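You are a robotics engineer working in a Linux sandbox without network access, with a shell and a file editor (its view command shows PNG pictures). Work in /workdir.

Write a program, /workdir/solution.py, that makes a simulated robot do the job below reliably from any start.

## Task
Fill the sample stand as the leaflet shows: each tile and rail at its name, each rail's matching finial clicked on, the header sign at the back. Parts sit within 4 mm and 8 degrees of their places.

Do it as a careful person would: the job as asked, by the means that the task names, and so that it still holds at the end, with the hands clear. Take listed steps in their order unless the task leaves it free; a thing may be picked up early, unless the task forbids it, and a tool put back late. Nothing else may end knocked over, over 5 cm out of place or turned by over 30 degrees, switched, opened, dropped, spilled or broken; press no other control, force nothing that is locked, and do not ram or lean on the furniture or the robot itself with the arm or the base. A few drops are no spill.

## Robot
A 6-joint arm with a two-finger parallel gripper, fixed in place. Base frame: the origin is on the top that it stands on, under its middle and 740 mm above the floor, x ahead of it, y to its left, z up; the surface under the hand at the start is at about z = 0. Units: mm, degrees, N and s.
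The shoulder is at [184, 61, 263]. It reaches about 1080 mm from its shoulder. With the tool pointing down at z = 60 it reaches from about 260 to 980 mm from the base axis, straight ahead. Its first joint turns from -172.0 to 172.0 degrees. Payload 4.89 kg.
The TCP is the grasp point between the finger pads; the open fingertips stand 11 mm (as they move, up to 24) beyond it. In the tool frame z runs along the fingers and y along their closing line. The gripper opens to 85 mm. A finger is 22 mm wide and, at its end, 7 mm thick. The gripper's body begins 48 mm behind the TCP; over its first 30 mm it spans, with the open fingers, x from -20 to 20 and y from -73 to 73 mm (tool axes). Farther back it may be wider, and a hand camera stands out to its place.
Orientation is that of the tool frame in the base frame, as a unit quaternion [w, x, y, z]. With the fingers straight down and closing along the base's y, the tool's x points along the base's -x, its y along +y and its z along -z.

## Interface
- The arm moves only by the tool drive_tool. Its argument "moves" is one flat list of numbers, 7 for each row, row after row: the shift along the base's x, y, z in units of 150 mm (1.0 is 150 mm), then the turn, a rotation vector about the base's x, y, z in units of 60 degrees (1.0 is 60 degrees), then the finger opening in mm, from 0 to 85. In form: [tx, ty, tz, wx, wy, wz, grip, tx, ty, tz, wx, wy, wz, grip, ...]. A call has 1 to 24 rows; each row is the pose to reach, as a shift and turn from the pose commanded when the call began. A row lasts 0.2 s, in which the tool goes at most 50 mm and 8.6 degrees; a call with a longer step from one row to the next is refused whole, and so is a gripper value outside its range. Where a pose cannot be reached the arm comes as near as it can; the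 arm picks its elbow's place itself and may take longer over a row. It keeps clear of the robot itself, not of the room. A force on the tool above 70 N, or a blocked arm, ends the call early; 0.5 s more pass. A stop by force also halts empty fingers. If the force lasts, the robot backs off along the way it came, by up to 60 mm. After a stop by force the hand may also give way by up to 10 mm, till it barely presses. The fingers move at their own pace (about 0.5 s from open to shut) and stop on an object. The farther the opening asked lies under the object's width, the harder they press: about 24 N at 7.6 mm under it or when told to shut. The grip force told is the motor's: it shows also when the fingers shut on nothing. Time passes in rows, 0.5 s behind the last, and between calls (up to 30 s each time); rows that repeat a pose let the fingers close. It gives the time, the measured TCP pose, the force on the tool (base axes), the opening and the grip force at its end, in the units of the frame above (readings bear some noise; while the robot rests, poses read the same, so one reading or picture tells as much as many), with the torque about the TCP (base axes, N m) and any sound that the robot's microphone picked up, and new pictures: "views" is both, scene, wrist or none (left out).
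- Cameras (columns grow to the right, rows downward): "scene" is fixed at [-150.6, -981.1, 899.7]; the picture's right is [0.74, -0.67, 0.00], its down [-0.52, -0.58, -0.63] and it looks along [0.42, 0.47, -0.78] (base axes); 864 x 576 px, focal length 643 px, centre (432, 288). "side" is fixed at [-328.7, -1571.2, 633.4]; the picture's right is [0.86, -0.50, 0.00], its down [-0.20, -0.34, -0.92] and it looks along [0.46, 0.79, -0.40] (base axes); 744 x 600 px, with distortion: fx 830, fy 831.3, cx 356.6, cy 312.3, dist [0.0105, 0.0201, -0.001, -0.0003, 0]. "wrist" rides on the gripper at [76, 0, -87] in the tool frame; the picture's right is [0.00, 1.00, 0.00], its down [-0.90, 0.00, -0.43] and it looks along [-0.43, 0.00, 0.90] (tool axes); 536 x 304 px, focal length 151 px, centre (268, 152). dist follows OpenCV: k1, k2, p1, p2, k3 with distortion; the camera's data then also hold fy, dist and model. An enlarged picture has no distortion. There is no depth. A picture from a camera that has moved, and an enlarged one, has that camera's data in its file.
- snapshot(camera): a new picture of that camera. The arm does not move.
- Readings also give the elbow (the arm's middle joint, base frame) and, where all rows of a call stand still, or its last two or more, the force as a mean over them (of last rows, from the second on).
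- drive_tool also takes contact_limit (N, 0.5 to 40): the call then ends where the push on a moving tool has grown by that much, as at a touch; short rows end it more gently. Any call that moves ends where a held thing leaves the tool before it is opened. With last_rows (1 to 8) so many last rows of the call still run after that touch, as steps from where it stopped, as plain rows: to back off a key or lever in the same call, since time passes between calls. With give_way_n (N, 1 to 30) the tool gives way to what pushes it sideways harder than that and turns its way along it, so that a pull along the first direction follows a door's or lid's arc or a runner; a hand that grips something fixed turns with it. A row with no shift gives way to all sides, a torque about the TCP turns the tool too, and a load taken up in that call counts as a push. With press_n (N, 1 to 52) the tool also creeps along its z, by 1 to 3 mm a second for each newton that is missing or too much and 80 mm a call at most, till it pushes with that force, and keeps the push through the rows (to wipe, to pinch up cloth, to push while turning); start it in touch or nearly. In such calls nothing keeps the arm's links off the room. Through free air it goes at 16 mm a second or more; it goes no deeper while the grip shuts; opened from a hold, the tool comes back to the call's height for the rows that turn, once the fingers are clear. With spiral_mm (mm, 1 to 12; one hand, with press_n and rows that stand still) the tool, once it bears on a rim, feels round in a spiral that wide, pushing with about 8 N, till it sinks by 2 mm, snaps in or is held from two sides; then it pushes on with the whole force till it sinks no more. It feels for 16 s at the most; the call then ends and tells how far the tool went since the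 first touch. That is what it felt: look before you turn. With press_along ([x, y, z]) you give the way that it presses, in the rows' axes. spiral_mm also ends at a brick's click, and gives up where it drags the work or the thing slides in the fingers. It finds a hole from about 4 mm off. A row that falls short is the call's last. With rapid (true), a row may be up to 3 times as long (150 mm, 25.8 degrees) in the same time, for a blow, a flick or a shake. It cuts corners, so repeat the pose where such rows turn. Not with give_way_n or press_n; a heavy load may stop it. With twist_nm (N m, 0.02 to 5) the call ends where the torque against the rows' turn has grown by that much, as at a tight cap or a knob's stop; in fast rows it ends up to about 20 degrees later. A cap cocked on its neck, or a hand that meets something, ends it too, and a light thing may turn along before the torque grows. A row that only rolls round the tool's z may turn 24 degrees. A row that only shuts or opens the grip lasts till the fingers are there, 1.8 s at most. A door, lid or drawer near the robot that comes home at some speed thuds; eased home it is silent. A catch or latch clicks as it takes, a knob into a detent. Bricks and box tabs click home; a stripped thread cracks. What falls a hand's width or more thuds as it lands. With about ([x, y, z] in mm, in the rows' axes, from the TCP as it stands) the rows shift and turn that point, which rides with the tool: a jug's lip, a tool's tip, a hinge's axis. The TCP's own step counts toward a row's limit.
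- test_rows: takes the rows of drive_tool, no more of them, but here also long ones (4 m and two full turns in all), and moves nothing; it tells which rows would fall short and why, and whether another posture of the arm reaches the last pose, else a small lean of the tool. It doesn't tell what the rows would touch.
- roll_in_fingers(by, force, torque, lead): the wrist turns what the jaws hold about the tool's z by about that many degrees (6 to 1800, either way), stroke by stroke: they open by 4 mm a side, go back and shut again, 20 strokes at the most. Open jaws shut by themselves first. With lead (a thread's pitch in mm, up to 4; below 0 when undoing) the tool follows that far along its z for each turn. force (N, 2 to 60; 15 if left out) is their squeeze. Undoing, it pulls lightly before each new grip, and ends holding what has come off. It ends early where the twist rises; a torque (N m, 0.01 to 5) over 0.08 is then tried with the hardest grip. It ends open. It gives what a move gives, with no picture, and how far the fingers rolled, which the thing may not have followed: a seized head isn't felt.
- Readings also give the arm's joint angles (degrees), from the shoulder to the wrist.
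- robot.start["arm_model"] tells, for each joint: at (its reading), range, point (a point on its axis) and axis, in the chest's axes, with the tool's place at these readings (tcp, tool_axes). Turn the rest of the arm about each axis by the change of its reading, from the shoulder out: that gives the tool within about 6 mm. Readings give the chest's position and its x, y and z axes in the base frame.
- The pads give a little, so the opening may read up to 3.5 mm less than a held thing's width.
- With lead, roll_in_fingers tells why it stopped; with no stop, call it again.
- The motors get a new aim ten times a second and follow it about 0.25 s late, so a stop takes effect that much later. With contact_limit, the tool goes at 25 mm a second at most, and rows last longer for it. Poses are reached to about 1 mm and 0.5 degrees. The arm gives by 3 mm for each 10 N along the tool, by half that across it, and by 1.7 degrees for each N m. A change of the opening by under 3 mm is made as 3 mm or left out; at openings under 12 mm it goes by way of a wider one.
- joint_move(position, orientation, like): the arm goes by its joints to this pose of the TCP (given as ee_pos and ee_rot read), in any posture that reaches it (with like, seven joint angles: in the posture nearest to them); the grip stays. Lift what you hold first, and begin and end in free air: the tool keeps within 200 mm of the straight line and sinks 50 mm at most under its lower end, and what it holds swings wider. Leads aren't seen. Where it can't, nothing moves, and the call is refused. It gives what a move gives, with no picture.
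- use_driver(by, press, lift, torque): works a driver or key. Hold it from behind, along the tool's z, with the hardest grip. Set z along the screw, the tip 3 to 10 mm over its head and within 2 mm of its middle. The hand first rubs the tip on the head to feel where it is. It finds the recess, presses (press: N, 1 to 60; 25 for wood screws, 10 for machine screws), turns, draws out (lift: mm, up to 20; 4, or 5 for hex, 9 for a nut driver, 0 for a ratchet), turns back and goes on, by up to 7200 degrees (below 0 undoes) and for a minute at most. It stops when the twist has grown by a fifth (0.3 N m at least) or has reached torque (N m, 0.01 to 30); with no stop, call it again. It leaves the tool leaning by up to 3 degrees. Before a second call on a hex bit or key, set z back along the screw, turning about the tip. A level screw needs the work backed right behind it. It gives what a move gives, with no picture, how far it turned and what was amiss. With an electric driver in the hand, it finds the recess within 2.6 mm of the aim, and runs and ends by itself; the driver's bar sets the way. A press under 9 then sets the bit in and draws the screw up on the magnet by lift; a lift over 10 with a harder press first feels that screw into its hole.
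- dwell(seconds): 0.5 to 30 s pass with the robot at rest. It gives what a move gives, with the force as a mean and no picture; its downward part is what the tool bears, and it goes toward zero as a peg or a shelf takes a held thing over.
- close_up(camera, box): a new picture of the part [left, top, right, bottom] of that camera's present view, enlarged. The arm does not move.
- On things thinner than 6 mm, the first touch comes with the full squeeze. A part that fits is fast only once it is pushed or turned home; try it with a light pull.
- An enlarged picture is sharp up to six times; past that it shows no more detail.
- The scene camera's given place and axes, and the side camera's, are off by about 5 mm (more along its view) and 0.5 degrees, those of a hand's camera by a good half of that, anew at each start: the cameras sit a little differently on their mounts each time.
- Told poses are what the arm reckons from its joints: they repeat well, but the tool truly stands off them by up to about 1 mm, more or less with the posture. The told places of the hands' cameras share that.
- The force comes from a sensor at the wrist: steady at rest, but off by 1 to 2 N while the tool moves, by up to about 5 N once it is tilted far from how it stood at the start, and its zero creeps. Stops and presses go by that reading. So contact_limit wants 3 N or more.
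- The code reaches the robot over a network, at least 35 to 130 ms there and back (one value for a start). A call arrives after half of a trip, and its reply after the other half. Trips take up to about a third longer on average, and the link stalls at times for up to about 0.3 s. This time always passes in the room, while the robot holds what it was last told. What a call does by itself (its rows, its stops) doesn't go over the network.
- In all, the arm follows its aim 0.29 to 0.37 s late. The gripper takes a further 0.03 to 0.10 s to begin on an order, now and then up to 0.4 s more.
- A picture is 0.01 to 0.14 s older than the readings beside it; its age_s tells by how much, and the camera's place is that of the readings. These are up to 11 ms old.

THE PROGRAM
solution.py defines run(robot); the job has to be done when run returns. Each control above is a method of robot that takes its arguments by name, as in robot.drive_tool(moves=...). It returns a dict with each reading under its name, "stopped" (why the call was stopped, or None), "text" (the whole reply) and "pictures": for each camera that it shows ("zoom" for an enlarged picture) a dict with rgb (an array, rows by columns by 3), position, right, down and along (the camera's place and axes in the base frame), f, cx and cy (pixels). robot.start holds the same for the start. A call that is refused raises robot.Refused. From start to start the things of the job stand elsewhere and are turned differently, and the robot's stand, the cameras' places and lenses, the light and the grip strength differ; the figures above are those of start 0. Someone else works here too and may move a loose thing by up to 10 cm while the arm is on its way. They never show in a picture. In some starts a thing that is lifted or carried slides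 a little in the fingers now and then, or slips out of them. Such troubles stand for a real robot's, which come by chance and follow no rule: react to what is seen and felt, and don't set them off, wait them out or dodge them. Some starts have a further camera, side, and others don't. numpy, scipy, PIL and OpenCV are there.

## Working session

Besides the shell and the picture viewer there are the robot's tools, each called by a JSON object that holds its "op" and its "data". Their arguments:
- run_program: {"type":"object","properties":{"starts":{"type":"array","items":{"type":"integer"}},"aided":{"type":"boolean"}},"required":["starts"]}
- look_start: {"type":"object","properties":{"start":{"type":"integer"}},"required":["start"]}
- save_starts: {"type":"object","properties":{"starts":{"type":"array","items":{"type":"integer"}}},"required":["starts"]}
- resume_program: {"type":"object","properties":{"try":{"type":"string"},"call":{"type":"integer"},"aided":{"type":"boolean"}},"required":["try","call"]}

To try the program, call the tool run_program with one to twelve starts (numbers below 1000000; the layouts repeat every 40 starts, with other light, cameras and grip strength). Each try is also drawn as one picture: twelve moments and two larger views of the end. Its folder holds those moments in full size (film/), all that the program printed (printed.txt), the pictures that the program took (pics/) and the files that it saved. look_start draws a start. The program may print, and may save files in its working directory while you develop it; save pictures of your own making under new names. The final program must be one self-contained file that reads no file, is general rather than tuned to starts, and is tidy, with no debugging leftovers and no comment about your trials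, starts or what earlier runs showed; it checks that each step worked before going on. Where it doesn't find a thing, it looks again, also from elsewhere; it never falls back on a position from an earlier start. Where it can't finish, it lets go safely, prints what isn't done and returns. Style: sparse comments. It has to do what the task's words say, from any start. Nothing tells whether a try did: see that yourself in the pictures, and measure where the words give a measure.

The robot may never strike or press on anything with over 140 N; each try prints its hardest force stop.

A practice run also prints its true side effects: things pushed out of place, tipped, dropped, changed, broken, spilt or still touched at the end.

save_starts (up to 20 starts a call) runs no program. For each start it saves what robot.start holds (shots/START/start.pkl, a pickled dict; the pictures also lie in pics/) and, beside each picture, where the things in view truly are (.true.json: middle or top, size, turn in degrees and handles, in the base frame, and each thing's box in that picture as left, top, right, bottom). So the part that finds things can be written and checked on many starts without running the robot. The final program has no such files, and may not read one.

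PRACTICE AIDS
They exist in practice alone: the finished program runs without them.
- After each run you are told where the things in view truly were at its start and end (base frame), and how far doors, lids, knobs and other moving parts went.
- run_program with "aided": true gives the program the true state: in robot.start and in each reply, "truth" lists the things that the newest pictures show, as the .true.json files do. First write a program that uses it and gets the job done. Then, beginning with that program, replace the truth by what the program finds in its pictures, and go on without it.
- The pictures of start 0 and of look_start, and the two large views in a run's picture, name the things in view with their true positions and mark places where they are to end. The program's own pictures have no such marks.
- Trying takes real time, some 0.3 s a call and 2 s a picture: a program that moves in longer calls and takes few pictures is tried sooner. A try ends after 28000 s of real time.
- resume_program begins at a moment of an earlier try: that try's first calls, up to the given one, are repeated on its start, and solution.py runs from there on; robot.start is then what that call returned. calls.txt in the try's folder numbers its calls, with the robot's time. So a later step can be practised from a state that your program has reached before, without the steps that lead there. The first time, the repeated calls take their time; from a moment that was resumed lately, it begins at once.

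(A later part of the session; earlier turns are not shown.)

```bash
cd /workdir; sed -n 330,600p src/e_job.py; cat dev/hooks.py; cat dev/build.sh dev/sub.py
```

```text
            else:
                self.sink_on_end(part, socket)
            if height_over(socket, part) >= 5:
                self.sight(part, socket, reviewed)
            if height_over(socket, part) < 5 and (part.shape is not FINIAL or self.click(socket, snaps)):
                return self.leave(part, socket)
            misses, reviewed = misses + 1, False
            self.follow([frame((depth + HOVER - height_over(socket, part)) * up_of(socket)) @ arm.aim])
        raise Trouble('it does not go in')

    def sink(self, part, socket):
        arm, depth = self.arm, DEPTH[part.shape]
        over, home = (tool_over(socket, part.local, height) for height in (depth + 8, -5))
        arm.move([over, home], touch=5)
        if 5 < height_over(socket, part) < depth + 2:
            arm.move([home], touch=9)
        if depth - 6 < height_over(socket, part) < depth + 2:
            arm.feel(-up_of(socket))

    def sink_by_corner(self, part, socket, aside):
        """Dip one corner of a plate in, slide it to the slot's end, and let the other one down."""
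        arm, tilt = self.arm, 540 / part.shape.width
        bulk = apply(inv(part.local), (15, 0, -150))  # the hand tilts away from the side that it leans to
        corner = flat(0, 0, 180 * (bulk[0] > 0)) @ frame((part.shape.width / 2, 0, 0))

        def tool_at(along, height, share):
            return socket.pose @ corner @ frame((along, aside, height), (0, share * tilt, 0)) @ inv(part.local @ corner)

        def reached():
            return (inv(socket.pose @ corner) @ part.pose @ corner)[:3, 3]

        if not arm.move([tool_at(-4, 24, 1), tool_at(-4, 11, 1)], touch=5) and 14 < reached()[2] < 18:
            arm.move([tool_at(-4, 11, 1)], touch=8)
        if reached()[2] > 14:
            return
        arm.move([tool_at(3, max(reached()[2], 11), 1)], step=.8, touch=3.5)
        along = reached()[0] + 5 * np.radians(tilt)
        if arm.move([tool_at(along - .7, 9, .3), tool_at(along - .8, 5, 0)], touch=6):
            arm.move([tool_at(along - .8, -5, 0)], touch=5)

    def sink_on_end(self, part, socket):
        """Dab for the slot from side to side; slid over the rim, the plate would swivel in the fingers."""
        arm, depth = self.arm, DEPTH[part.shape]
        for aside in (0, 1.5, -1.5, 3, -3, 4.5, -4.5):
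            over, dipped, home = (frame(aside * socket.pose[:3, 1]) @ tool_over(socket, part.local, height)
                                  for height in (depth + 4, depth - 8, -5))
            if arm.move([over], touch=5):
                arm.move([dipped], step=2, touch=5)
            if height_over(socket, part) < depth - 4:
                arm.move([home], touch=9)
                return
            arm.move([raised(arm.aim, 4)])

    def click(self, socket, snaps):
        """Press the held finial down until it is heard to snap, or bears far more than that takes."""
        arm, start = self.arm, self.arm.aim
        for push in range(7, 27, 3):
            if arm.snaps == snaps:
                arm.move([frame(-push * up_of(socket)) @ start], step=3)
            if arm.snaps > snaps or arm.force @ up_of(socket) > 32:
                self.clicked.add(arm.load)
                break
            if norm(arm.force) > 40:
                break
        arm.move([start])
        return arm.load in self.clicked

    def leave(self, part, socket):
        self.release(socket.holder)
        view = self.review(base_of(socket), 0, 45) if part.shape is SIGN else self.arm.look(part.corners)
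        if not self.sits(part, socket, [view]):
            raise Trouble('it does not sit in its socket')

    def release(self, holder, opening=15):
        self.arm.let_go(holder)
        self.arm.set_grip(max(self.arm.opening + 7, opening))
        self.follow([backed(self.arm.aim, 40)])

    def sits(self, part, socket, views):
        """Whether the views, or in doubt closer ones, show the part in the socket; if so, that is its place now."""
        others, plate = [thing for thing in self.things if thing is not part], isinstance(part.shape, Plate)
        axes = frame(mouth_of(socket), turn_of(socket.holder.pose))
        for slack, least in ((.5, .5 + .15 * plate), (1, .45)):
            trial = Thing(part.name, part.shape, socket.local, socket.holder)
            views = views or self.close_views(trial)
            shown = fit(trial, views, [slack, slack, 1.2, 1.5, 1.5, .4 * plate], others, axes)
            height = height_over(socket, trial)
            if shown < .25 or shown > least and height > 3.5:
                break
            if shown > max(least, transparency(trial, views, others) + .2):
                self.place(part, raised(trial.local, -height), trial.holder)
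                return True
            views = None
        return False

    def oddness(self, view, points):
        """How unlike the bare table the view looks at each point."""
        beside = apply(self.stand.pose, STAND.patches[(STAND.patches[:, 3:] == TABLE).all(1), :3])
        beside = beside[view.sees(beside + UP, self.things)]
        table = np.median(tones(view.sample(view.project(beside))), 0) if len(beside) else tones(TABLE)
        pixels = view.project(points)
        return np.minimum(off_colour(tones(view.sample(pixels)), table) + ~view.within(pixels), 1)

    def bare_spots(self):
        """Places on the table with nothing on or near them, each with a cost."""
        arm, centre = self.arm, self.stand.middle * [1, 1, 0]
        views = [arm.first_views['scene'], arm.look(square(centre, 450), 'scene')]
        spots = centre + grid(np.arange(-400, 401, 40), np.arange(-400, 401, 40), [0])
        around = spots[:, None] + grid(np.arange(-100, 101, 10), np.arange(-100, 101, 10), [0])
        odd = np.min([self.oddness(view, around) for view in views], 0).max(1)
        others = [thing for thing in self.things if thing is not arm.load]
        crowded = 140 - np.min([gap(apply(inv(thing.pose), spots), thing.shape.solids) for thing in others], 0)
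        off_reach = np.maximum(abs(norm((spots - SHOULDER)[:, :2]) - 560) - 110, 0)
        costs = 300 * odd + 2 * np.maximum(crowded, 0) + off_reach + (norm(spots - centre) + norm(spots - arm.load.middle)) / 10
        return [(-1000 * merit, spot) for spot, merit in peaks(spots, -costs / 1000, 4, 70)]

    def leads_on(self, part, pose):
        """Whether the held plate or rail, once it has toppled flat from this pose, could be taken to a socket."""
        job, trial, middle = copy.copy(self), copy.copy(part), apply(pose, part.shape.middle)
        upper = pose[2, 1] * pose[:3, 1] if isinstance(part.shape, Plate) else UP - pose[2, 2] * pose[:3, 2]
        toppling = frame((*middle[:2], part.shape.thickness / 2), swing(upper, UP)) @ frame(-middle)
        trial.holder, trial.local = None, toppling @ pose
        job.things, job.arm = [trial if thing is part else thing for thing in self.things], copy.copy(self.arm)
        job.arm.load = None
        plan = job.plan(trial)
        return bool(plan and plan[0])

    def lay_down(self, part):
        """Put the held part on the bare table: as flat as the hand allows, but a finial on its foot or else its side."""
        arm, options = self.arm, []
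        for (cost, spot), heading, lean in itertools.product(self.bare_spots(), range(0, 360, 30), range(-45, 46, 15)):
            tool = hand(spot, heading, lean)
            tool = raised(tool, 1 - self.swept([tool], arm.opening, True)[:, 2].min())
            pose = tool @ part.local
            if part.shape is FINIAL:
                cost += np.interp(angle(pose[:3, 2], UP), [0, 45, 85, 110, 132, 180], [0, 350, 120, 300, 240, 350])
            options.append((cost + strain(tool) / 2 + 4 * apply(pose, part.shape.middle)[2], tool))

        def next_hand(tool):
            """A cost for taking the part up again from the side of its top; the sign, from either end."""
            pose, costs = tool @ part.local, []
            for x, y, z in (pose[:3, 0], -pose[:3, 0]) if part.shape is SIGN else (pose[:3, 2],):
                again = hand(apply(pose, part.shape.middle), np.degrees(np.arctan2(y, x)), -45 * (z < .8))
                room = self.room([backed(again, 50), backed(again, 90)], 41, part)
                costs.append(min(strain(again), 150) + 8 * np.clip(18 - room, 0, 25))
            return min(costs), tool

        tools = [tool for _, tool in itertools.islice(cheapest(options, next_hand), 40)]
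        proven = (tool for tool in tools[:24] if part.shape is FINIAL or self.leads_on(part, tool @ part.local))
        for tool in itertools.chain(proven, tools):
            if path := self.way_to(raised(tool, 30), arm.opening, [tool]):
                self.follow(path)
                arm.move([raised(tool, -3)], touch=4)
                return self.release(None)
        raise Trouble('there is nowhere to put it down')

    def transfer(self, part):
        """Move the part once: to its seat, or where no grasp allows that, to its berth or the bare table.

        A finial that already sits on its rail is only pressed.
        """
        if part.fumbles > 1 and self.drag(part):
            part.fumbles = 0
            return
        if not (plan := self.plan(part)):
            part.missed.append(part.middle)
            if self.drag(part):
                return
            raise Trouble('there is no way to take it')
        sockets, grasp, path = plan
        perched = part.holder is part.seat[0]
        try:
            self.fetch(part, grasp, path)
            if perched:
                self.click(sockets[0], self.arm.snaps)
                return self.leave(part, sockets[0])
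            self.lift(part, grasp[2])
            if sockets:
                self.insert(part, sockets)
        finally:
            if self.arm.load:
                self.lay_down(part)

    def recheck(self, part):
        """After a mishap, see where the holders stand and whether the part sits in one of them."""
        self.lose(part)
        for sockets in (seats(part), berths(part)):
            if sockets and part.local is not None and norm(sockets[0].middle - part.middle) < 160:
                socket = min(sockets, key=lambda socket: turn_between(socket, part))
                if self.sits(part, socket, [self.review(base_of(socket), 0, 45)]):
                    return

    def mount(self, part):
        mishap = False
        for _ in range(12):
            try:
                if mishap:
                    self.recheck(part)
                mishap = False
                if self.is_home(part) or self.arm.clock > PATIENCE:
                    return
                if part.holder is None and not self.find(part):
                    return print(f'{part.name}: it is not to be found')
                for socket in seats(part) + berths(part):
                    if norm(socket.middle - part.middle) < 3 and turn_between(socket, part) < 9:
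                        part.attach(socket.holder)
                if not self.is_home(part):
                    self.transfer(part)
            except (Trouble, self.arm.robot.Refused) as trouble:
                print(f'{part.name}: {trouble}')
                mishap = True
                if self.arm.load:
                    raise

    def inspect(self):
        """Check from two sides that all that was mounted still sits in its seat; a finial speaks for its rail."""
        views, bearing = [self.review(self.stand, turn, 45) for turn in (40, -20)], []
        for part in filter(self.is_home, reversed(self.parts)):
            socket = min(seats(part), key=lambda socket: turn_between(socket, part))
            if part in bearing or self.sits(part, socket, views):
                bearing.append(part.holder)
            else:
                self.recheck(part)

    def do(self):
        self.survey()
        self.surveyed = True
        for _ in range(3):
            for part in self.parts:
                if part.shape is not FINIAL or self.is_home(part.seat[0]):
                    self.mount(part)
            self.inspect()
            if all(map(self.is_home, self.parts)):
                return

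    def stand_clear(self):
        """Set down whatever is still held, right where it is, and lift the hand away."""
        arm = self.arm
        if arm.load:
            arm.move([raised(arm.aim, 15 - arm.aim[2, 3])], touch=4)
            self.release(None)
        arm.move(self.way_up(arm.aim, 200, arm.opening) or [at_least(arm.aim, 200)])


def run(robot):
    job = Job(robot)
    for step in (job.do, job.stand_clear):
        try:
            step()
        except Exception as trouble:
            print(f'Given up: {trouble}')
    left = [part.name for part in job.parts if not job.is_home(part)] if job.surveyed else ['all parts']
    print('Not in place: ' + ', '.join(left) if left else 'The stand is filled.')


# ======== development hooks
import pickle, time, traceback, sys
np.set_printoptions(precision=2, suppress=True, linewidth=170)
LOG, T0 = [], time.time()
STATE = {}
def _desc(p): return f'{p[:3,3]} yaw {yaw_of(p):.1f} up {np.degrees(np.arcsin(np.clip(p[:2,2],-1,1)))} {p[2,2]:.2f}'
def say(*a): print(f"[{STATE.get('clock',0):.0f}]", *a)
def _shape(s): return [k for k, x in globals().items() if x is s][0]
def _truth(name):
    words = name.split()
    for t in STATE.get('truth') or []:
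        if all(w in t['name'] for w in words): return f"TRUE {t['centre']} yaw {t['yaw']} tilt {t['tilt']}"
_fit = fit
def fit(thing, views, spread, others=(), axes=None, mount_spread=None, jumps=1):
    before, mb = thing.pose, views[0].mount.pose
    s = _fit(thing, views, spread, others, axes, mount_spread, jumps)
    caller = sys._getframe(1).f_code.co_name
    if not (caller == 'examine') and not (caller == 'trials') and caller not in ('ball_guesses', 'guesses'):
        d = inv(before) @ thing.pose
        m = f' mount {views[0].mount.pose[:3,3]} {turn_of(views[0].mount.pose)}' if mount_spread is not None else ''
        say(f' fit {caller} {thing.name} v{[v.index for v in views]} {s:.2f} d{d[:3,3]} {turn_of(d)}{m}')
        for v in views:
            LOG[v.index]['fits'].append((thing.name, _shape(thing.shape), thing.pose, v.mount.pose))
    return s
_view = Arm.view
def view(self, picture, camera):
    v = _view(self, picture, camera); v.index = len(LOG)
    job = STATE.get('job')
    LOG.append(dict(picture={k: picture[k] for k in ('f', 'cx', 'cy')}, jpg=cv2.imencode('.png', np.asarray(picture['rgb']))[1], told=v.told, mount=v.mount.pose, tool=v.tool, opening=v.opening, camera=camera, fits=[], who=sys._getframe(2).f_code.co_name,
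        things=[(t.name, _shape(t.shape), t.pose) for t in job.things] if job else [], clock=STATE.get('clock'), truth=STATE.get('truth')))
    return v
Arm.view = view
_read = Arm.read
def read(self, reply):
    _read(self, reply); STATE['clock'] = reply.get('clock', 0); STATE['text'] = ' | '.join(l for l in reply.get('text','').splitlines() if l.split(':')[0] not in ('clock','ee_pos','ee_rot','force','moment','opening','finger_force','joint angles','elbow','chest position','chest axes'))[:400]; STATE['truth'] = reply.get('truth') or STATE.get('truth'); STATE['q'] = reply.get('joint angles')
    if self.stopped: say('  stop:', self.stopped[:60], self.pose[:3, 3], 'F', self.force, 'o', self.opening)
    if reply.get('heard'): say('  HEARD', reply['heard'], 'F', self.force)
Arm.read = read
def _wrap(cls, name, show=None):
    f = getattr(cls, name)
    def g(self, *a, **k):
        r = f(self, *a, **k)
        if show: show(self, r, *a, **k)
        return r
    setattr(cls, name, g)
_wrap(Bench, 'confirm', lambda s, r, b, *a: say('located', b.name, r, _desc(b.pose)))
_wrap(Arm, 'feel', lambda s, r, d: say('FEEL', s.pose[:3, 3], s.force, STATE['text'][STATE['text'].find('the tool went'):][:70]))
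_wrap(Bench, 'calibrate', lambda s, r: say('calibrated', r, _desc(s.stand.pose), 'white', s.white))
def _survey(s, r):
    say('named', [f'{p.name} {p.local[:2, 3].round()} {p.tone - s.white}' for p in s.parts[:10]])
    if PEEK:
        s.overlook(s.parts[0].middle, 200, s.ahead + 180, 45); s.arm.look(s.parts[0].corners)
_wrap(Bench, 'survey', _survey)
PEEK = False
DROPS = []
LATE = False
ERR = None
PATIENCE = 2600
#SETTINGS
_approach = Job.approach
def approach(self, part, sockets):
    rnd = STATE.setdefault('rnd', np.random.default_rng(int(abs(self.stand.pose[0, 3]) * 1e4)))
    if 'drops' not in STATE:
        STATE['drops'] = []
        for kind in DROPS:
            names = [p.name for p in self.parts if kind in p.name]
            STATE['drops'].append(names[rnd.integers(len(names))])
    if part.name in STATE['drops']:
        STATE['drops'].remove(part.name)
        follow = self.follow
        def cut(path, opening=None):
            self.follow = follow
            poses = subdivide([self.arm.aim] + path, 20, 6)
            follow(poses if LATE else poses[:1 + rnd.integers(len(poses))])
            say('FORCED DROP', part.name, part.middle)
            load, self.arm.load = self.arm.load, None
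            self.arm.set_grip(self.arm.opening + 8); self.arm.drive([self.arm.aim] * 3)
            self.arm.load = load
            self.arm.let_go(None)
            raise Trouble('it slipped out of the fingers (forced)')
        self.follow = cut
    return _approach(self, part, sockets)
Job.approach = approach
def _scan(s, r, part, centre, half):
    LOG[-1]['earlier'] = [(v.index, [(t.name, _shape(t.shape), t.pose) for t in th]) for v, th in s.earlier]
    LOG[-1]['scan'] = (part.name, _shape(part.shape), part.tone, centre, half)
    say('scan', part.name, len(LOG) - 1, centre, half, _truth(part.name), *[f'\n     {m:.2f} {apply(p, part.shape.middle)} {p[:3,2]}' for m, p in STATE['guesses'][:5]], '\n     kept', len(r))
_wrap(Bench, 'scan', _scan)
_wrap(Search, 'guesses', lambda s, r, *a: STATE.update(guesses=r))
_wrap(Search, 'merit', lambda s, r, *a: STATE.update(merit=round(r, 2)))
_wrap(Job, 'sink', lambda s, r, p, k: say('sunk to', round(height_over(k, p), 1)))
_wrap(Job, 'sink_by_corner', lambda s, r, p, k, a: say('sunk to', _desc(inv(k.pose) @ p.pose)))
_sbc = Job.sink_by_corner
def sink_by_corner(self, part, socket, aside):
    if not ERR or part.shape is SIGN: return _sbc(self, part, socket, aside)
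    e = np.random.default_rng(len(LOG) + int(abs(self.stand.pose[0, 3]) * 100)).uniform(-1, 1, 3) * ERR
    d = frame((e[0], 0, e[1]), (0, e[2], 0)); say('ERR', e)
    part.local = part.local @ d
    _sbc(self, part, socket, aside)
    part.local = part.local @ inv(d)
Job.sink_by_corner = sink_by_corner
_wrap(Job, 'show', lambda s, r, p: say('show', p.name, s.arm.pose[:3, 3], round(s.exposure(s.arm.pose), 2), _desc(p.pose), _truth(p.name)))
_ball = ball_guesses
def ball_guesses(*a):
    STATE['guesses'] = _ball(*a); return STATE['guesses']
_wrap(Bench, 'go_round', lambda s, r, *a: STATE.update(views=r))
def _exam(s, r, p):
    for e in LOG[-3:]:
        e['fits'].append((p.name, _shape(p.shape), p.pose, e['mount']))
    LOG[-1]['earlier'] = [(v.index, [(t.name, _shape(t.shape), t.pose) for t in th]) for v, th in s.earlier]
    LOG[-1]['scan'] = (p.name, _shape(p.shape), p.tone, p.middle, 20)
    say('examine', p.name, round(r, 2), len(LOG) - 1, 'merit', STATE.pop('merit', None), 'sup', round(support(p, STATE['views'], s.things), 2), p.middle, p.pose[:3, 2], _truth(p.name))
_wrap(Bench, 'examine', _exam)
_wrap(Job, 'drag', lambda s, r, p: say('DRAGGED', p.name, p.middle, s.arm.pose[:3, 3]))
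def _plan(s, r, p):
    if not r: return say('no plan', p.name)
    tool = p.pose @ inv(r[1][0])
    say('plan', p.name, 'to', r[0][0].holder.name if r[0] else 'table', 'width', r[1][1:], 'tcp in part', inv(r[1][0])[:3, 3], inv(r[1][0])[:3, 2], 'lean', lean_of(tool), 'roll', round(roll_of(tool)), 'room', round(s.room([tool], r[1][1], p), 1))
_wrap(Job, 'plan', _plan)
_wrap(Job, 'fetch', lambda s, r, p, *a: say('fetched', p.name, 'o', s.arm.opening))
_wrap(Job, 'sight', lambda s, r, p, k, v: say('sight', p.name, r, 'over seat', _desc(inv(k.pose) @ p.pose), 'lean', lean_of(s.arm.aim), 'roll', round(roll_of(s.arm.aim))))
_wrap(Job, 'sits', lambda s, r, p, k, v: say('sits', p.name, k.holder.name, r, _desc(inv(k.pose) @ p.pose) if r else '', _truth(p.name)))
_wrap(Job, 'lay_down', lambda s, r, p: say('laid down', p.name, p.middle, p.pose[:3, 2]))
def _traced(name):
    f = getattr(Job, name)
    def g(self):
        try: return f(self)
        except Trouble: raise
        except Exception:
            print(traceback.format_exc()); raise
    setattr(Job, name, g)
_traced('do'); _traced('stand_clear')
_init = Job.__init__
def init(self, robot):
    _init(self, robot); STATE['job'] = self
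Job.__init__ = init
_run = run
def run(robot):
    import io, contextlib
    out = io.StringIO()
    with contextlib.redirect_stdout(out):
        try:
            _run(robot)
        except Exception:
            print(traceback.format_exc())
        say('END real', round(time.time() - T0), 'cpu', round(time.process_time()))
    open('trace.txt', 'w').write(out.getvalue())
    pickle.dump(LOG, open('log.pkl', 'wb'))
    print('\n'.join(l[:160] for l in out.getvalue().splitlines() if not l.startswith(('[', '     ')) or 'END' in l))
#!/bin/bash
cd /workdir; cat src/*.py > solution.py; [ "$1" = final ] || sed "s/^#SETTINGS/$1/" dev/hooks.py >> solution.py; python3 -c "import solution" && wc -l solution.py
def sub(f,old,new):
    s=open(f).read(); assert s.count(old)==1,(f,s.count(old),old[:60]); open(f,'w').write(s.replace(old,new))
def between(f,a,b):
    s=open(f).read(); i=s.index(a); return s[i:s.index(b,i)]
A,B,C,D,J=['/workdir/src/'+n for n in ('a_geometry.py','b_vision.py','c_arm.py','d_bench.py','e_job.py')]
```

```bash
cd /workdir; sed -n 1,215p src/b_vision.py
```

```text
# ---------------------------------------------------------------- vision

class View:
    """A picture and the camera that took it. mount holds that camera's calibrated correction."""

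    def __init__(self, picture, told, mount, tool, opening):
        self.told, self.mount, self.tool, self.opening = told, mount, tool, opening
        self.f, self.centre = picture['f'], np.array([picture['cx'], picture['cy']]) - .5
        self.rgb = cv2.GaussianBlur(np.asarray(picture['rgb'], np.float32), (0, 0), .7)
        self.size = np.array(self.rgb.shape[1::-1])

    @property
    def pose(self):
        return self.told @ self.mount.pose

    @property
    def eye(self):
        return self.pose[:3, 3]

    def project(self, points):
        local = apply(inv(self.pose), points)
        return self.centre + self.f * local[..., :2] / np.maximum(local[..., 2:], 1e-3)

    def within(self, pixels, margin=3):
        return ((pixels > margin) & (pixels < self.size - 1 - margin)).all(-1)

    def sample(self, pixels, image=None):
        image = self.rgb if image is None else image
        where = np.clip(pixels, -9, 9999).astype(np.float32).reshape(-1, 2)
        count = len(where)
        where = np.vstack([where, np.zeros((1024 - count % 1024, 2), np.float32)]).reshape(-1, 1024, 2)
        values = cv2.remap(image, where, None, cv2.INTER_LINEAR, borderMode=cv2.BORDER_REPLICATE)
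        return values.reshape(-1, 3)[:count].reshape(*pixels.shape[:-1], 3)

    def obstacles(self, things):
        """The things and then the robot's own parts, each as the way into its frame and its solids."""
        found, solids = [(inv(thing.pose), thing.shape.solids) for thing in things], gripper(self.opening)
        if self.mount.name == 'wrist':
            return found + [(inv(self.tool), solids[:-1])]
        return found + [(inv(self.tool), solids), (np.eye(4), links(self.tool))]

    def sees(self, points, others=()):
        seen = self.within(self.project(points), 4)
        for back, solids in self.obstacles(others):
            seen[seen] = ~shaded(apply(back, points[seen]), apply(back, self.eye), solids)
        return seen


class Trace:
    """A thing's expected edges in one view, with the picture's contrast across each of them."""

    def __init__(self, shape, pose, view, others=()):
        edges = shape.edges(apply(inv(pose), view.eye))
        points, tangents = apply(pose, edges[:, :3]), edges[:, 3:] @ pose[:3, :3].T
        keep = view.sees(points, others) & (norm(np.cross(tangents, unit(points - view.eye))) > .15)
        self.view, self.points, tangents = view, points[keep], tangents[keep]
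        self.pixels = view.project(self.points)
        self.along = unit(view.project(self.points + .1 * tangents) - self.pixels)
        self.across = self.along[:, ::-1] * [1, -1]
        moved = [view.project(self.points + .1 * axis) - self.pixels for axis in np.eye(3)]
        self.rate = np.stack([(m * self.across).sum(1) * 10 for m in moved], 1)
        self.scale = norm(self.rate)

    def jacobian(self, axes):
        """Pixels across the edge for each mm and degree that the points move about the frame axes."""
        lever = np.radians(np.cross(self.points - axes[:3, 3], self.rate))
        return np.hstack([self.rate @ axes[:3, :3], lever @ axes[:3, :3]])

    def contrast(self, reach):
        """Offsets in half pixels up to reach, and the strength of an edge (0 to 1) at each."""
        offsets = np.arange(-2 * reach - 1, 2 * reach + 2) / 2
        lines = self.pixels[:, None] + offsets[:, None] * self.across[:, None]
        colours = sum(self.view.sample(lines + k * self.along[:, None]) for k in (-2, -.7, .7, 2)) / 4
        slope = norm(colours[:, 2:] - colours[:, :-2]) / (colours.mean((1, 2))[:, None] + 30)
        return offsets[1:-1], slope / (slope + .08)

    def nearest(self, width):
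        """Each edge's offset to the likeliest contrast peak within about width pixels, and its strength."""
        offsets, strength = self.contrast(int(2 * np.max(width, initial=1)) + 2)
        left, middle, right = strength[:, :-2], strength[:, 1:-1], strength[:, 2:]
        peaks = middle * (middle >= left) * (middle > right)
        best = np.argmax(peaks * np.exp(-.5 * (offsets[1:-1] / width[:, None]) ** 2), 1)
        rows = np.arange(len(best))
        a, b, c = left[rows, best], middle[rows, best], right[rows, best]
        shift = np.clip((a - c) / np.minimum(a - 2 * b + c, -1e-6) / 4, -.25, .25)
        return offsets[1:-1][best] + shift, peaks[rows, best]

    def hits(self):
        tolerance = np.maximum(.7, .3 * self.scale)
        offset, strength = self.nearest(1.5 * tolerance)
        return (abs(offset) < tolerance) & (strength > .25)


def hits(thing, views, others=()):
    """Which of the thing's expected edges the pictures show."""
    others = [other for other in others if other is not thing]
    traces = [Trace(thing.shape, thing.pose, view, others) for view in views]
    return np.concatenate([trace.hits() for trace in traces if len(trace.points)] + [np.zeros(0, bool)])


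def support(thing, views, others=()):
    shown = hits(thing, views, others)
    return shown.sum() / (len(shown) + 4)


def coverage(block, view, others):
    """Like support, but low where little of the block is in view."""
    shown = hits(block, [view], others)
    return shown.sum() / max(len(shown), .4 * len(block.shape.lines))


def transparency(thing, views, others):
    """How much of its holder's edges the views show where the thing ought to hide them."""
    bare, covered = (hits(thing.holder, views, others + extra) for extra in ([], [thing]))
    return (bare.sum() - covered.sum()) / (len(bare) - len(covered) + 6)


def best_jump(traces, jacobians, spread, random):
    """The change of pose, within about twice spread, that lays most edges on contrast."""
    jacobian = np.vstack(jacobians) * spread
    reach = int(min(3 * norm(jacobian).max() + 4, 70))
    strength = np.vstack([trace.contrast(reach)[1] for trace in traces]).astype(np.float32)
    strength -= cv2.blur(strength, (25, 1))
    rows = np.arange(len(strength))[::1 + len(strength) // 400]
    best, typical = np.zeros(len(spread)), np.median(norm(jacobian))
    slides = np.kron(np.eye(len(spread))[spread > 1e-3], np.linspace(-3, 3, 81)[:, None])
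    for size in (1, .5, .25, .12, .06):
        soft = cv2.GaussianBlur(strength, (0, 0), max(.5, .4 * size * typical), sigmaY=.01)
        for steps in (size * random.normal(size=(1200, len(spread))), slides):
            trials = np.vstack([best, best + steps])
            cells = np.clip(np.rint(2 * (trials @ jacobian[rows].T + reach)), 0, 4 * reach).astype(int)
            best = trials[np.argmax(soft[rows, cells].mean(1) - .002 * (trials ** 2).sum(1))]
    return best * spread


def fit(thing, views, spread, others=(), axes=None, mount_spread=None, jumps=1):
    """Move the thing's pose onto the pictures' edges, and return its support.

    spread is the doubt in mm and degrees about axes (default: its own axes at its middle).
    With mount_spread the camera's mount is calibrated along with it.
    """
    others = [other for other in others if other is not thing]
    axes = thing.pose @ frame(thing.shape.middle) if axes is None else axes
    mount = views[0].mount
    first_pose, first_mount = thing.pose, mount.pose
    spread = np.maximum(np.r_[spread, np.zeros(6) if mount_spread is None else mount_spread], 1e-4)
    change, random = np.zeros(12), np.random.default_rng(0)
    for width in [None] * jumps + [3, 2, 1.4, 1, 1]:
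        members = [thing] + [other for other in others if other.holder is thing and width is None]
        traces = [Trace(member.shape, member.pose, view, [other for other in others + [thing] if other is not member])
                  for member in members for view in views]
        traces = [trace for trace in traces if len(trace.points)]
        if sum(len(trace.points) for trace in traces) < 12:
            return 0.
        jacobians = [np.hstack([t.jacobian(axes @ frame(change[:3])), -t.jacobian(t.view.pose)]) for t in traces]
        if width is None:
            change += best_jump(traces, jacobians, spread / (3 if change.any() else 1), random)
        else:
            normal, pull = np.diag(spread ** -2), -change / spread ** 2
            for trace, jacobian in zip(traces, jacobians):
                noise = np.hypot(.35, .12 * trace.scale)
                offset, strength = trace.nearest(2 * width * noise)
                weight = strength / (2 * noise) ** 2 / (1 + (offset / (width * noise)) ** 2) ** 1.5
                normal += jacobian.T @ (weight[:, None] * jacobian)
                pull += jacobian.T @ (weight * offset)
            change += np.linalg.solve(normal, pull)
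        thing.pose = axes @ frame(change[:3], change[3:6]) @ inv(axes) @ first_pose
        if mount_spread is not None:
            mount.pose = first_mount @ frame(change[6:9], change[9:])
    return support(thing, views, others)


def tones(rgb):
    """Brightness and two hues, on a log scale so that a colour cast only shifts them."""
    r, g, b = np.moveaxis(np.log(np.asarray(rgb, np.float32) + 8), -1, 0)
    return np.stack([(r + g + b) / 5, 2 * (r - g), 1.5 * (g - b)], -1)


def likeness(shape, places, view, blur):
    """How well the view's colours correlate with the shape's patches at each place (x, y, yaw)."""
    scale = view.f / norm(view.eye - [*places[:, :2].mean(0), 0])
    image = cv2.GaussianBlur(tones(view.rgb), (0, 0), max(.5, blur * scale))
    wanted = tones(shape.patches[:, 3:])
    wanted -= wanted.mean(0)
    scores = np.zeros(len(places))
    for yaw in np.unique(places[:, 2]):
        rows = np.flatnonzero(places[:, 2] == yaw)
        points = apply(flat(0, 0, yaw), shape.patches[:, :3]) + places[rows, None] * [1, 1, 0]
        pixels = view.project(points)
        seen = view.within(pixels)[..., None]
        found = view.sample(pixels, image)
        found = (found - (found * seen).sum(1, keepdims=True) / (seen.sum(1, keepdims=True) + 1e-6)) * seen
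        energy = (found ** 2).sum((1, 2)) + .02 * len(wanted)
        scores[rows] = (found * wanted).sum((1, 2)) / np.sqrt(energy * (wanted ** 2).sum())
    return scores


def peaks(places, scores, count, apart):
    """The best places that differ by more than apart in some coordinate."""
    found, scores = [], scores.copy()
    while len(found) < count and scores.max(initial=-9) > -9:
        best = np.argmax(scores)
        found.append((places[best], scores[best]))
        offset = places - places[best]
        offset[:, 2] = wrap(offset[:, 2])
        scores[(abs(offset) <= apart).all(1)] = -9
    return found


def spot(shape, views, centre, radius, count, others=()):
    """The likeliest poses of a block within radius of centre, where none of the others stands."""
    def score(places, blur):
        return sum(np.maximum(likeness(shape, places, view, blur), 0) ** 2 for view in views)

    steps = np.arange(-radius, radius + 1, 16)
```

```bash
cd /workdir; cat dev/tr.sh dev/lib.py dev/t_plan.py | head -80; ls; ls runs 2>/dev/null | tail -5; grep -n "def wrist_of" -A22 src/a_geometry.py; grep -n "^def hand\b" -A8 src/a_geometry.py;  grep -n "^def at_least" -B12 -A8 src/a_geometry.py; grep -n "^ROBOT" -B3 -A6 src/a_geometry.py
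```

```text
#!/bin/bash
# dev/tr.sh RUN:START FROM TO [width]  -- trace without fits between two clock times
d=/workdir/runs/$(printf %03d ${1%:*})_start${1#*:}
awk -v a=$2 -v b=$3 '/^\[[0-9]+\]/{t=substr($1,2)+0} t>=a&&t<=b' $d/trace.txt | grep -v "^\[[0-9]*\]  fit" | grep -v "^     " | sed 's/stopped in row//; s/the force on the tool changed by as much a*/touch/; s/  */ /g' | cut -c1-${4:-170}
import sys,pickle,json,glob,time
exec(''.join(open(f).read() for f in sorted(glob.glob('/workdir/src/*.py'))))
from PIL import Image
np.set_printoptions(precision=2,suppress=True,linewidth=160)
def overlay(view,things,scale=2,others=(),label=''):
    im=cv2.resize(np.clip(view.rgb,0,255).astype(np.uint8),None,fx=scale,fy=scale,interpolation=cv2.INTER_CUBIC)
    for t in things:
        tr=Trace(t.shape,t.pose,view,[o for o in others if o is not t and o.name!=t.name])
        if not len(tr.points): continue
        for p,h in zip(tr.pixels,tr.hits()):
            cv2.circle(im,tuple(int(v) for v in np.rint(((p+.5)*scale-.5)*16)),14,(0,255,0) if h else (255,0,0),-1,cv2.LINE_AA,4)
    cv2.putText(im,str(label),(5,18),0,.6,(255,255,0),2)
    return im
def mont(ims,name='/tmp/o.png',cols=2):
    H=max(i.shape[0] for i in ims);W=max(i.shape[1] for i in ims)
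    M=np.zeros((H*((len(ims)+cols-1)//cols),W*cols,3),np.uint8)
    for k,i in enumerate(ims): M[(k//cols)*H:(k//cols)*H+i.shape[0],(k%cols)*W:(k%cols)*W+i.shape[1]]=i
    Image.fromarray(M).save(name)
def desc(p): return f'{p[:3,3]} yaw {yaw_of(p):.2f} up {np.degrees(p[:2,2])}'
def load(run):
    return pickle.load(open(folder(run)+'/log.pkl','rb'))
def folder(run):
    run=str(run)
    if ':' in run:
        a,b=run.split(':'); return f'/workdir/runs/{int(a):03d}_start{b}'
    return glob.glob(f'/workdir/runs/{int(run):03d}_*')[0]
def getview(e):
    return View(dict(e['picture'],rgb=cv2.imdecode(e['jpg'],1)),e['told'],Thing(e['camera'],None,e['mount'].copy()),e['tool'],e['opening'])
def getthings(e): return [Thing(n,globals()[s],p) for n,s,p in e['things']]
exec(open('/workdir/dev/lib.py').read())
class FakeArm:
    load=None; opening=85; grip=85
    def __init__(s): s.aim=hand((450,-200,250),-90); s.lens=frame((76,0,-87))
    def reaches(s,*path): return strain(path[-1])<np.inf
    def shortfalls(s,path): return [i for i,p in enumerate(path) if leeway(p)<0]
def fakejob(things):
    j=Job.__new__(Job); j.arm=FakeArm(); j.things=things; j.floor=45; j.clicked=set()
    for t in things:
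        if t.shape is STAND: j.stand=t
        if t.shape is TILE_BOARD: j.tile_board=t
        if t.shape is RAIL_BOARD: j.rail_board=t
    return j
if __name__=='__main__':
  L=load('10:54'); th=getthings(L[60]); j=fakejob(th); by={t.name:t for t in th}
  def show(p):
    t0=time.time()
    try:
        so,(held,w,o),path=j.plan(p); tool=p.pose@inv(held)
        print(p.name,'->',so[0].holder.name if so else 'table',w,o,'tcp in part',inv(held)[:3,3],inv(held)[:3,2],'lean',lean_of(tool),'room',round(j.room([tool],w,p),1),round(time.time()-t0,1),'s')
    except Trouble as e: print(p.name,e,round(time.time()-t0,1),'s')
  def lying(p,x,y,yaw,tilt=90,z=None):
    p.holder=None; p.local=flat(x,y,yaw)@frame(turn=(tilt,0,0))@frame(-p.shape.middle); p.local=raised(p.local,-p.hull[:,2].min()+(z or 0))
  p=by['red tile']; p.seat=(j.stand,TILE_SEATS[4]); p.berth=(j.tile_board,TILE_BERTHS[0])
  for yaw in (0,90,180,270): lying(p,520,-100,yaw); show(p)
  lying(p,520,-180,0); show(p)
  p=by['header sign']; p.seat=(j.stand,SIGN_SEAT); p.berth=(j.tile_board,SIGN_BERTH)
  for yaw in (0,90): lying(p,620,-50,yaw); show(p)
  p.holder=j.tile_board; p.local=berths(p)[2].local; show(p)
  p.local=berths(p)[0].local; show(p)
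  p=by['brass rail']; p.seat=(j.stand,RAIL_SEATS[2]); p.berth=(j.rail_board,RAIL_BERTHS[0])
  for yaw in (0,90,180,270): lying(p,420,-120,yaw); show(p)
  j.things.remove(p)
  p=Thing('copper finial',FINIAL); p.seat=(by['copper rail'],FINIAL_SEAT); j.things.append(p)
  p.local=frame((326.6,-287,8.7),(0,53,0)); show(p)
  p.local=frame((420,-120,0)); show(p)
  lying(p,420,-120,30,86); show(p)
  p.local=frame((900,200,0)); show(p)
dev
pics
runs
shots
solution.py
src
start0
032_start113
032_start114
032_start115
032_start116
033_start114
371:def wrist_of(tool):
372-    """The middles of the wrist's three joints, from the tool inward."""
373-    last = tool[:3, 3] - 242 * tool[:3, 2]
374-    x, y, _ = last - SHOULDER
375-    turn = np.arctan2(y, x) - np.arcsin(134 / max(np.hypot(x, y), 134))
376-    side = np.array([-np.sin(turn), np.cos(turn), 0])
377-    middle = last - 100 * unit(np.cross(tool[:3, 2], side))
378-    return np.array([last, middle, middle - 134 * side])
379-
380-
381-def links(tool):
382-    """The arm's solids, as a chain of balls from the shoulder to the hand."""
383-    last, middle, inner = wrist_of(tool)
384-    side, span = unit(middle - inner), norm(inner - SHOULDER)
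385-    bend = np.degrees(np.arccos(min((425 ** 2 - 392 ** 2 + span ** 2) / (850 * span), 1)))
386-    elbow = SHOULDER + apply(frame(turn=-bend * side), 425 * unit(inner - SHOULDER))
387-    chain = np.c_[[SHOULDER + 138 * side, elbow + 138 * side, elbow, inner, middle, last], [52, 52, 50, 35, 38, 38]]
388-    return np.insert(np.vstack([np.linspace(a, b, 12) for a, b in zip(chain, chain[1:])]), [3] * 3, 0, 1)
389-
390-
391-def skin(solids):
392-    """Points on the solids' faces, closest together on the small ones."""
393-    points = []
40:def hand(place, heading, lean=0):
41-    """Tool pose: fingers down, camera behind them as seen along heading, tips leaned forward."""
42-    return frame(place, (0, 0, heading)) @ frame(turn=(0, 180 - lean, 0))
43-
44-
45-def inv(pose):
46-    return np.linalg.inv(pose)
47-
48-
45-def inv(pose):
46-    return np.linalg.inv(pose)
47-
48-
49-def apply(pose, points):
50-    return np.asarray(points, float) @ pose[:3, :3].T + pose[:3, 3]
51-
52-
53-def raised(pose, height):
54-    return frame((0, 0, height)) @ pose
55-
56-
57:def at_least(pose, height):
58-    return raised(pose, max(0, height - pose[2, 3]))
59-
60-
61-def backed(pose, distance):
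62-    return pose @ frame((0, 0, -distance))
63-
64-
65-def turn_of(pose):
343-WALL = Block([box(-2000, 2000, 350, 2000, 0, 900)])  # behind the stand, and square to the robot
344-
345-SHOULDER = np.array([60., 0., 263.])
346:ROBOT = Block([box(-110, 160, -205, 140, 62, 102), box(60, 60, 0, 0, 160, 280, 70),
347-               box(-85, -85, -160, -160, 100, 900, 40), box(-70, 100, -110, 80, 0, 62)])
348-
349-
350-def fingertip(opening):
351-    """How far the fingertips stand beyond the TCP."""
352-    return np.sqrt(57.5 ** 2 - (opening / 2 - 5.5) ** 2) - 33.3
```

```bash
cd /workdir; ls runs/032_start114 runs/033_start114; grep -n "out of reach" runs/032_start114/calls.txt | head -5 | cut -c1-400; tail -3 runs/032_start114/calls.txt | cut -c1-300; cat runs/033_start114/printed.txt | head -30 | cut -c1-500; grep -n -i "no clear\|no way\|stopped on" runs/032_start114/trace.txt | head -5; grep -n -i "no clear\|no way\|stopped on" runs/032_start104/trace.txt | head -5
```

```text
runs/032_start114:
calls.txt
film
film.png
log.pkl
pics
printed.txt
solution.py
trace.txt

runs/033_start114:
calls.txt
film
film.png
printed.txt
solution.py
40795 6332.9 s test_rows
40796 6333.0 s test_rows
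40797 6334.3 s drive_tool
clock: 751.8
ee_pos: [825.1, -295.3, 126.3]
ee_rot: [-0.358, -0.608, 0.616, -0.351]
force: [0.6, -0.6, 0.1]
moment: [-0.03, 0.02, -0.13]
opening: 81.9
finger_force: 0.0
joint angles: [-16.3, 62.0, 0.0, 69.0, 155.8, 146.8, -119.1]
elbow: [422.0, -98.9, 461.9]
out of reach, approached as far as the arm can: row 1 (row 1: the arm would meet the robot's body; short by 31.0 mm and 0.0 degrees)
joints allow a turn about the tool's z of: [0.0, 0.0]
chest position: [-0.0, -0.1, 263.0]
chest axes: [[1.0, 0.0, 0.0], [0.0, 1.0, 0.0], [0.0, 0.0, 1.0]]
[-60.2   1.    0. ] -119.12877344788116 140.6625362853688 [[ 828.5  -85.4  246.7]
 [ 741.4  -59.9  204.7]
 [ 703.8 -188.5  204.7]]
stay every row is in reach
back would fall short: row 1, 2 (row 1: the arm would meet the robot's body; short by 9.0 mm and 0.0 degrees; no clear posture reaches the last pose from here; it does with the tool turned by [0.0, -7.0, 13.0] degrees about the base axes)
up would fall short: row 2 (row 2: the arm would meet the robot's body; short by 66.0 mm and 0.0 degrees; no clear posture reaches the last pose from here; it does with the tool turned by [0.0, -7.0, 13.0] degrees about the base axes)
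clock: 752.8
ee_pos: [825.4, -294.0, 127.2]
ee_rot: [-0.359, -0.607, 0.616, -0.35]
force: [0.2, -0.2, -0.7]
moment: [-0.17, -0.02, -0.05]
opening: 81.9
finger_force: 0.0
joint angles: [-16.2, 61.9, 0.0, 69.0, 155.5, 146.9, -118.9]
elbow: [422.1, -98.0, 462.9]
out of reach, approached as far as the arm can: row 1 (row 1: the arm would meet the robot's body; short by 9.0 mm and 0.0 degrees)
joints allow a turn about the tool's z of: [0.0, 0.0]
188:header sign: no clear way leads there
189:header sign: no clear way leads there
190:header sign: no clear way leads there
191:header sign: no clear way leads there
192:header sign: no clear way leads there
```

```bash
cd /workdir; cat runs/033_start114/printed.txt | sed -n 30,80p | cut -c1-400; tail -30 runs/033_start114/solution.py; sed -n 172,190p runs/032_start114/trace.txt | cut -c1-220; grep -n "" runs/032_start104/trace.txt | grep -v " fit " | sed -n '1,400p' | tail -40 | cut -c1-200
```

```text
joints allow a turn about the tool's z of: [0.0, 0.0]
chest position: [-0.0, -0.1, 263.0]
chest axes: [[1.0, 0.0, 0.0], [0.0, 1.0, 0.0], [0.0, 0.0, 1.0]]
        told = camera_pose(picture)
        if camera == 'wrist':
            told[:3, 3] = self.pose[:3, 3] + told[:3, :3] @ self.lens[:3, :3].T @ self.lens[:3, 3]
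            self.pose[:3, :3] = told[:3, :3] @ self.lens[:3, :3].T
        return View(picture, told, self.mounts[camera], self.pose.copy(), self.opening)

    def look(self, points, camera='wrist', margin=8):
        """A new picture, enlarged as far as it still shows the points and margin mm around them."""
        whole = self.cameras[camera]
        told = self.pose @ self.lens if camera == 'wrist' else camera_pose(whole)
        local = apply(inv(told @ self.mounts[camera].pose), np.reshape(points, (-1, 3)))
        depth = np.maximum(local[:, 2:], 20)
        size, centre = np.array(whole['rgb'].shape[1::-1]), np.array([whole['cx'], whole['cy']])
        low = np.clip((centre + whole['f'] * (local[:, :2] - margin) / depth).min(0), 0, size)
        high = np.clip((centre + whole['f'] * (local[:, :2] + margin) / depth).max(0), 0, size)
        half = size / 2 * np.clip(((high - low) / size).max(), 1 / 6, .99)
        middle = np.clip((low + high) / 2, half, size - half)
        reply = self.robot.close_up(camera=camera, box=[float(v) for v in (*middle - half, *middle + half)])
        return self.view(reply['pictures']['zoom'], camera)

def run(robot):
    np.set_printoptions(precision=1, suppress=True)
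    arm = Arm.__new__(Arm); arm.robot, arm.load, arm.snaps, arm.beyond = robot, None, 0, []
    arm.read(robot.start); arm.aim, arm.moves, arm.grip = arm.pose.copy(), 1, min(arm.opening, 85.)
    print(robot.start['text'][:700])
    print(lean_of(arm.pose), roll_of(arm.pose), leeway(arm.pose), wrist_of(arm.pose))
    for name, path in (('stay', [arm.aim]), ('back', [backed(arm.aim, 10), backed(arm.aim, 40)]), ('up', [raised(arm.aim, 10), raised(arm.aim, 80)])):
        print(name, robot.test_rows(moves=arm.rows(path))['text'][:500])
    r = robot.drive_tool(moves=arm.rows([backed(arm.aim, 10), backed(arm.aim, 20), backed(arm.aim, 20)]))
    print(r['text'][:700])
[672] examine header sign 2.2 62 merit 1.32 sup 0.88 [550.76  28.1    3.06] [-0.   -1.   -0.01] TRUE [551.0, 28.0, 3.0] yaw 0.0 tilt 90
[672] plan header sign to tile board width (75, 85) tcp in part [-21.74  16.86  37.5 ] [ 0.5  -0.87 -0.  ] lean [  0.74 -29.8    0.  ] roll -16 room 1.3
[696]  fit fetch header sign v[63] 0.89 d[ 0.86 -0.52 -0.11] [-0.13 -0.06  0.03]
[699]   stop: stopped in row 13: the force on the tool changed by as much  [532.6  28.2  15.5] F [ 0.1  1.  -0.7] o 85.2
[702] fetched header sign o 74.7
[714]  fit sight tile board v[64] 0.44 d[-0.   -0.84 -0.04] [-0.    0.   -0.01]
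[714] sight header sign False over seat [-43.63  -0.25  -0.03] yaw 0.0 up [0.02 0.01] 1.00 lean [-60.11  -0.21   0.  ] roll -122
[714] show header sign [ 825.  -305.2  165.5] 0.44 [ 787.53 -321.32  144.38] yaw -126.8 up [89.77  0.22] -0.00 TRUE [825.0, -322.0, 144.0] yaw -20.0 tilt 90
[725]  fit review tile board v[65] 0.86 d[-0.18 -0.86 -0.13] [ 0.03 -0.01 -0.01]
[736]  fit sight tile board v[66] 0.50 d[-0.   -0.4  -0.02] [-0.    0.   -0.05]
[736]  fit scene_view tile board v[67] 0.85 d[ 0.21 -0.27  0.2 ] [-0. -0.  0.]
[736]  fit gauge header sign v[66, 67] 0.96 d[ 0.77 -2.13  0.15] [-0.96 -0.19 -0.4 ]
[736] sight header sign True over seat [-42.52  -2.27  -0.17] yaw -0.2 up [-0.02  0.97] 1.00 lean [-60.11  -0.18   0.  ] roll -122
[740]   stop: stopped in row 6: the force on the tool changed by as much a [ 825.7 -302.   138.1] F [ 0.7 -0.3  0.4] o 74.7
[744]   stop: stopped in row 5: the force on the tool changed by as much a [ 825.1 -301.1  138.4] F [0.2 0.3 0.8] o 74.7
[750]   stop: stopped in row 4: the force on the tool changed by as much a [ 825.4 -302.9  122.4] F [0.7 0.4 0.9] o 74.7
header sign: no clear way leads there
header sign: no clear way leads there
header sign: no clear way leads there
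604:     2.00 [  64.22 -567.5     4.  ] [ 0.01 -1.    0.01] 
605:     1.84 [  64.23 -567.36    4.4 ] [-0.  1. -0.] 
606:     0.77 [  55.65 -576.14    0.6 ] [0.98 0.02 0.18] 
607:     0.76 [  55.74 -575.86    1.24] [0.98 0.04 0.17] 
608:     kept 9
621:[2039] examine red tile 2.15 219 merit 1.51 sup 0.65 [  63.98 -567.23    4.09] [ 0.01 -1.   -0.  ] TRUE [64.0, -567.0, 4.0] yaw 0.0 tilt 90
622:[2039] plan red tile to stand width (54, 68) tcp in part [ 0.   19.11 57.21] [-0.   -0.71 -0.71] lean [45.24  0.2  -0.  ] roll -7 room 1.1
624:[2062]   stop: stopped in row 13: the force on the tool changed by as much  [  63.5 -585.3   19.6] F [-1.2 -2.  -0.2] o 68.1
625:[2065] fetched red tile o 54.1
629:[2074] sight red tile True over seat [-0.17 -0.78 42.87] yaw -0.1 up [0.   0.71] 1.00 lean [  0.48 -45.05   0.  ] roll -116
630:[2077] sunk to [-2.85 -0.29 30.94] yaw -0.1 up [8.71 0.06] 0.99
634:[2077] sight red tile True over seat [-3.18 -0.16 30.8 ] yaw -0.1 up [ 8.65 -0.14] 0.99 lean [ -7.26 -44.71   0.  ] roll -118
635:[2078] no plan red tile
636:[2078] no plan red tile
637:[2078] no plan red tile
638:[2078] no plan red tile
639:[2078] no plan red tile
640:[2078] no plan red tile
641:[2078] no plan red tile
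642:[2078] no plan red tile
643:[2078] no plan red tile
644:[2078] no plan red tile
645:[2078] no plan red tile
646:[2078] no plan red tile
647:[2078] no plan red tile
648:[2078] no plan red tile
649:[2078] no plan red tile
650:[2078] no plan red tile
651:[2078] no plan red tile
652:[2078] no plan red tile
653:[2078] no plan red tile
654:[2078] no plan red tile
655:[2078] no plan red tile
656:[2078] no plan red tile
657:[2078] no plan red tile
658:[2078] no plan red tile
659:red tile: there is nowhere to put it down
660:Given up: there is nowhere to put it down
661:Not in place: red tile, blue tile, nickel rail, copper rail, brass rail, nickel finial, copper finial, brass finial
662:[3101] END real 4131 cpu 1394
```

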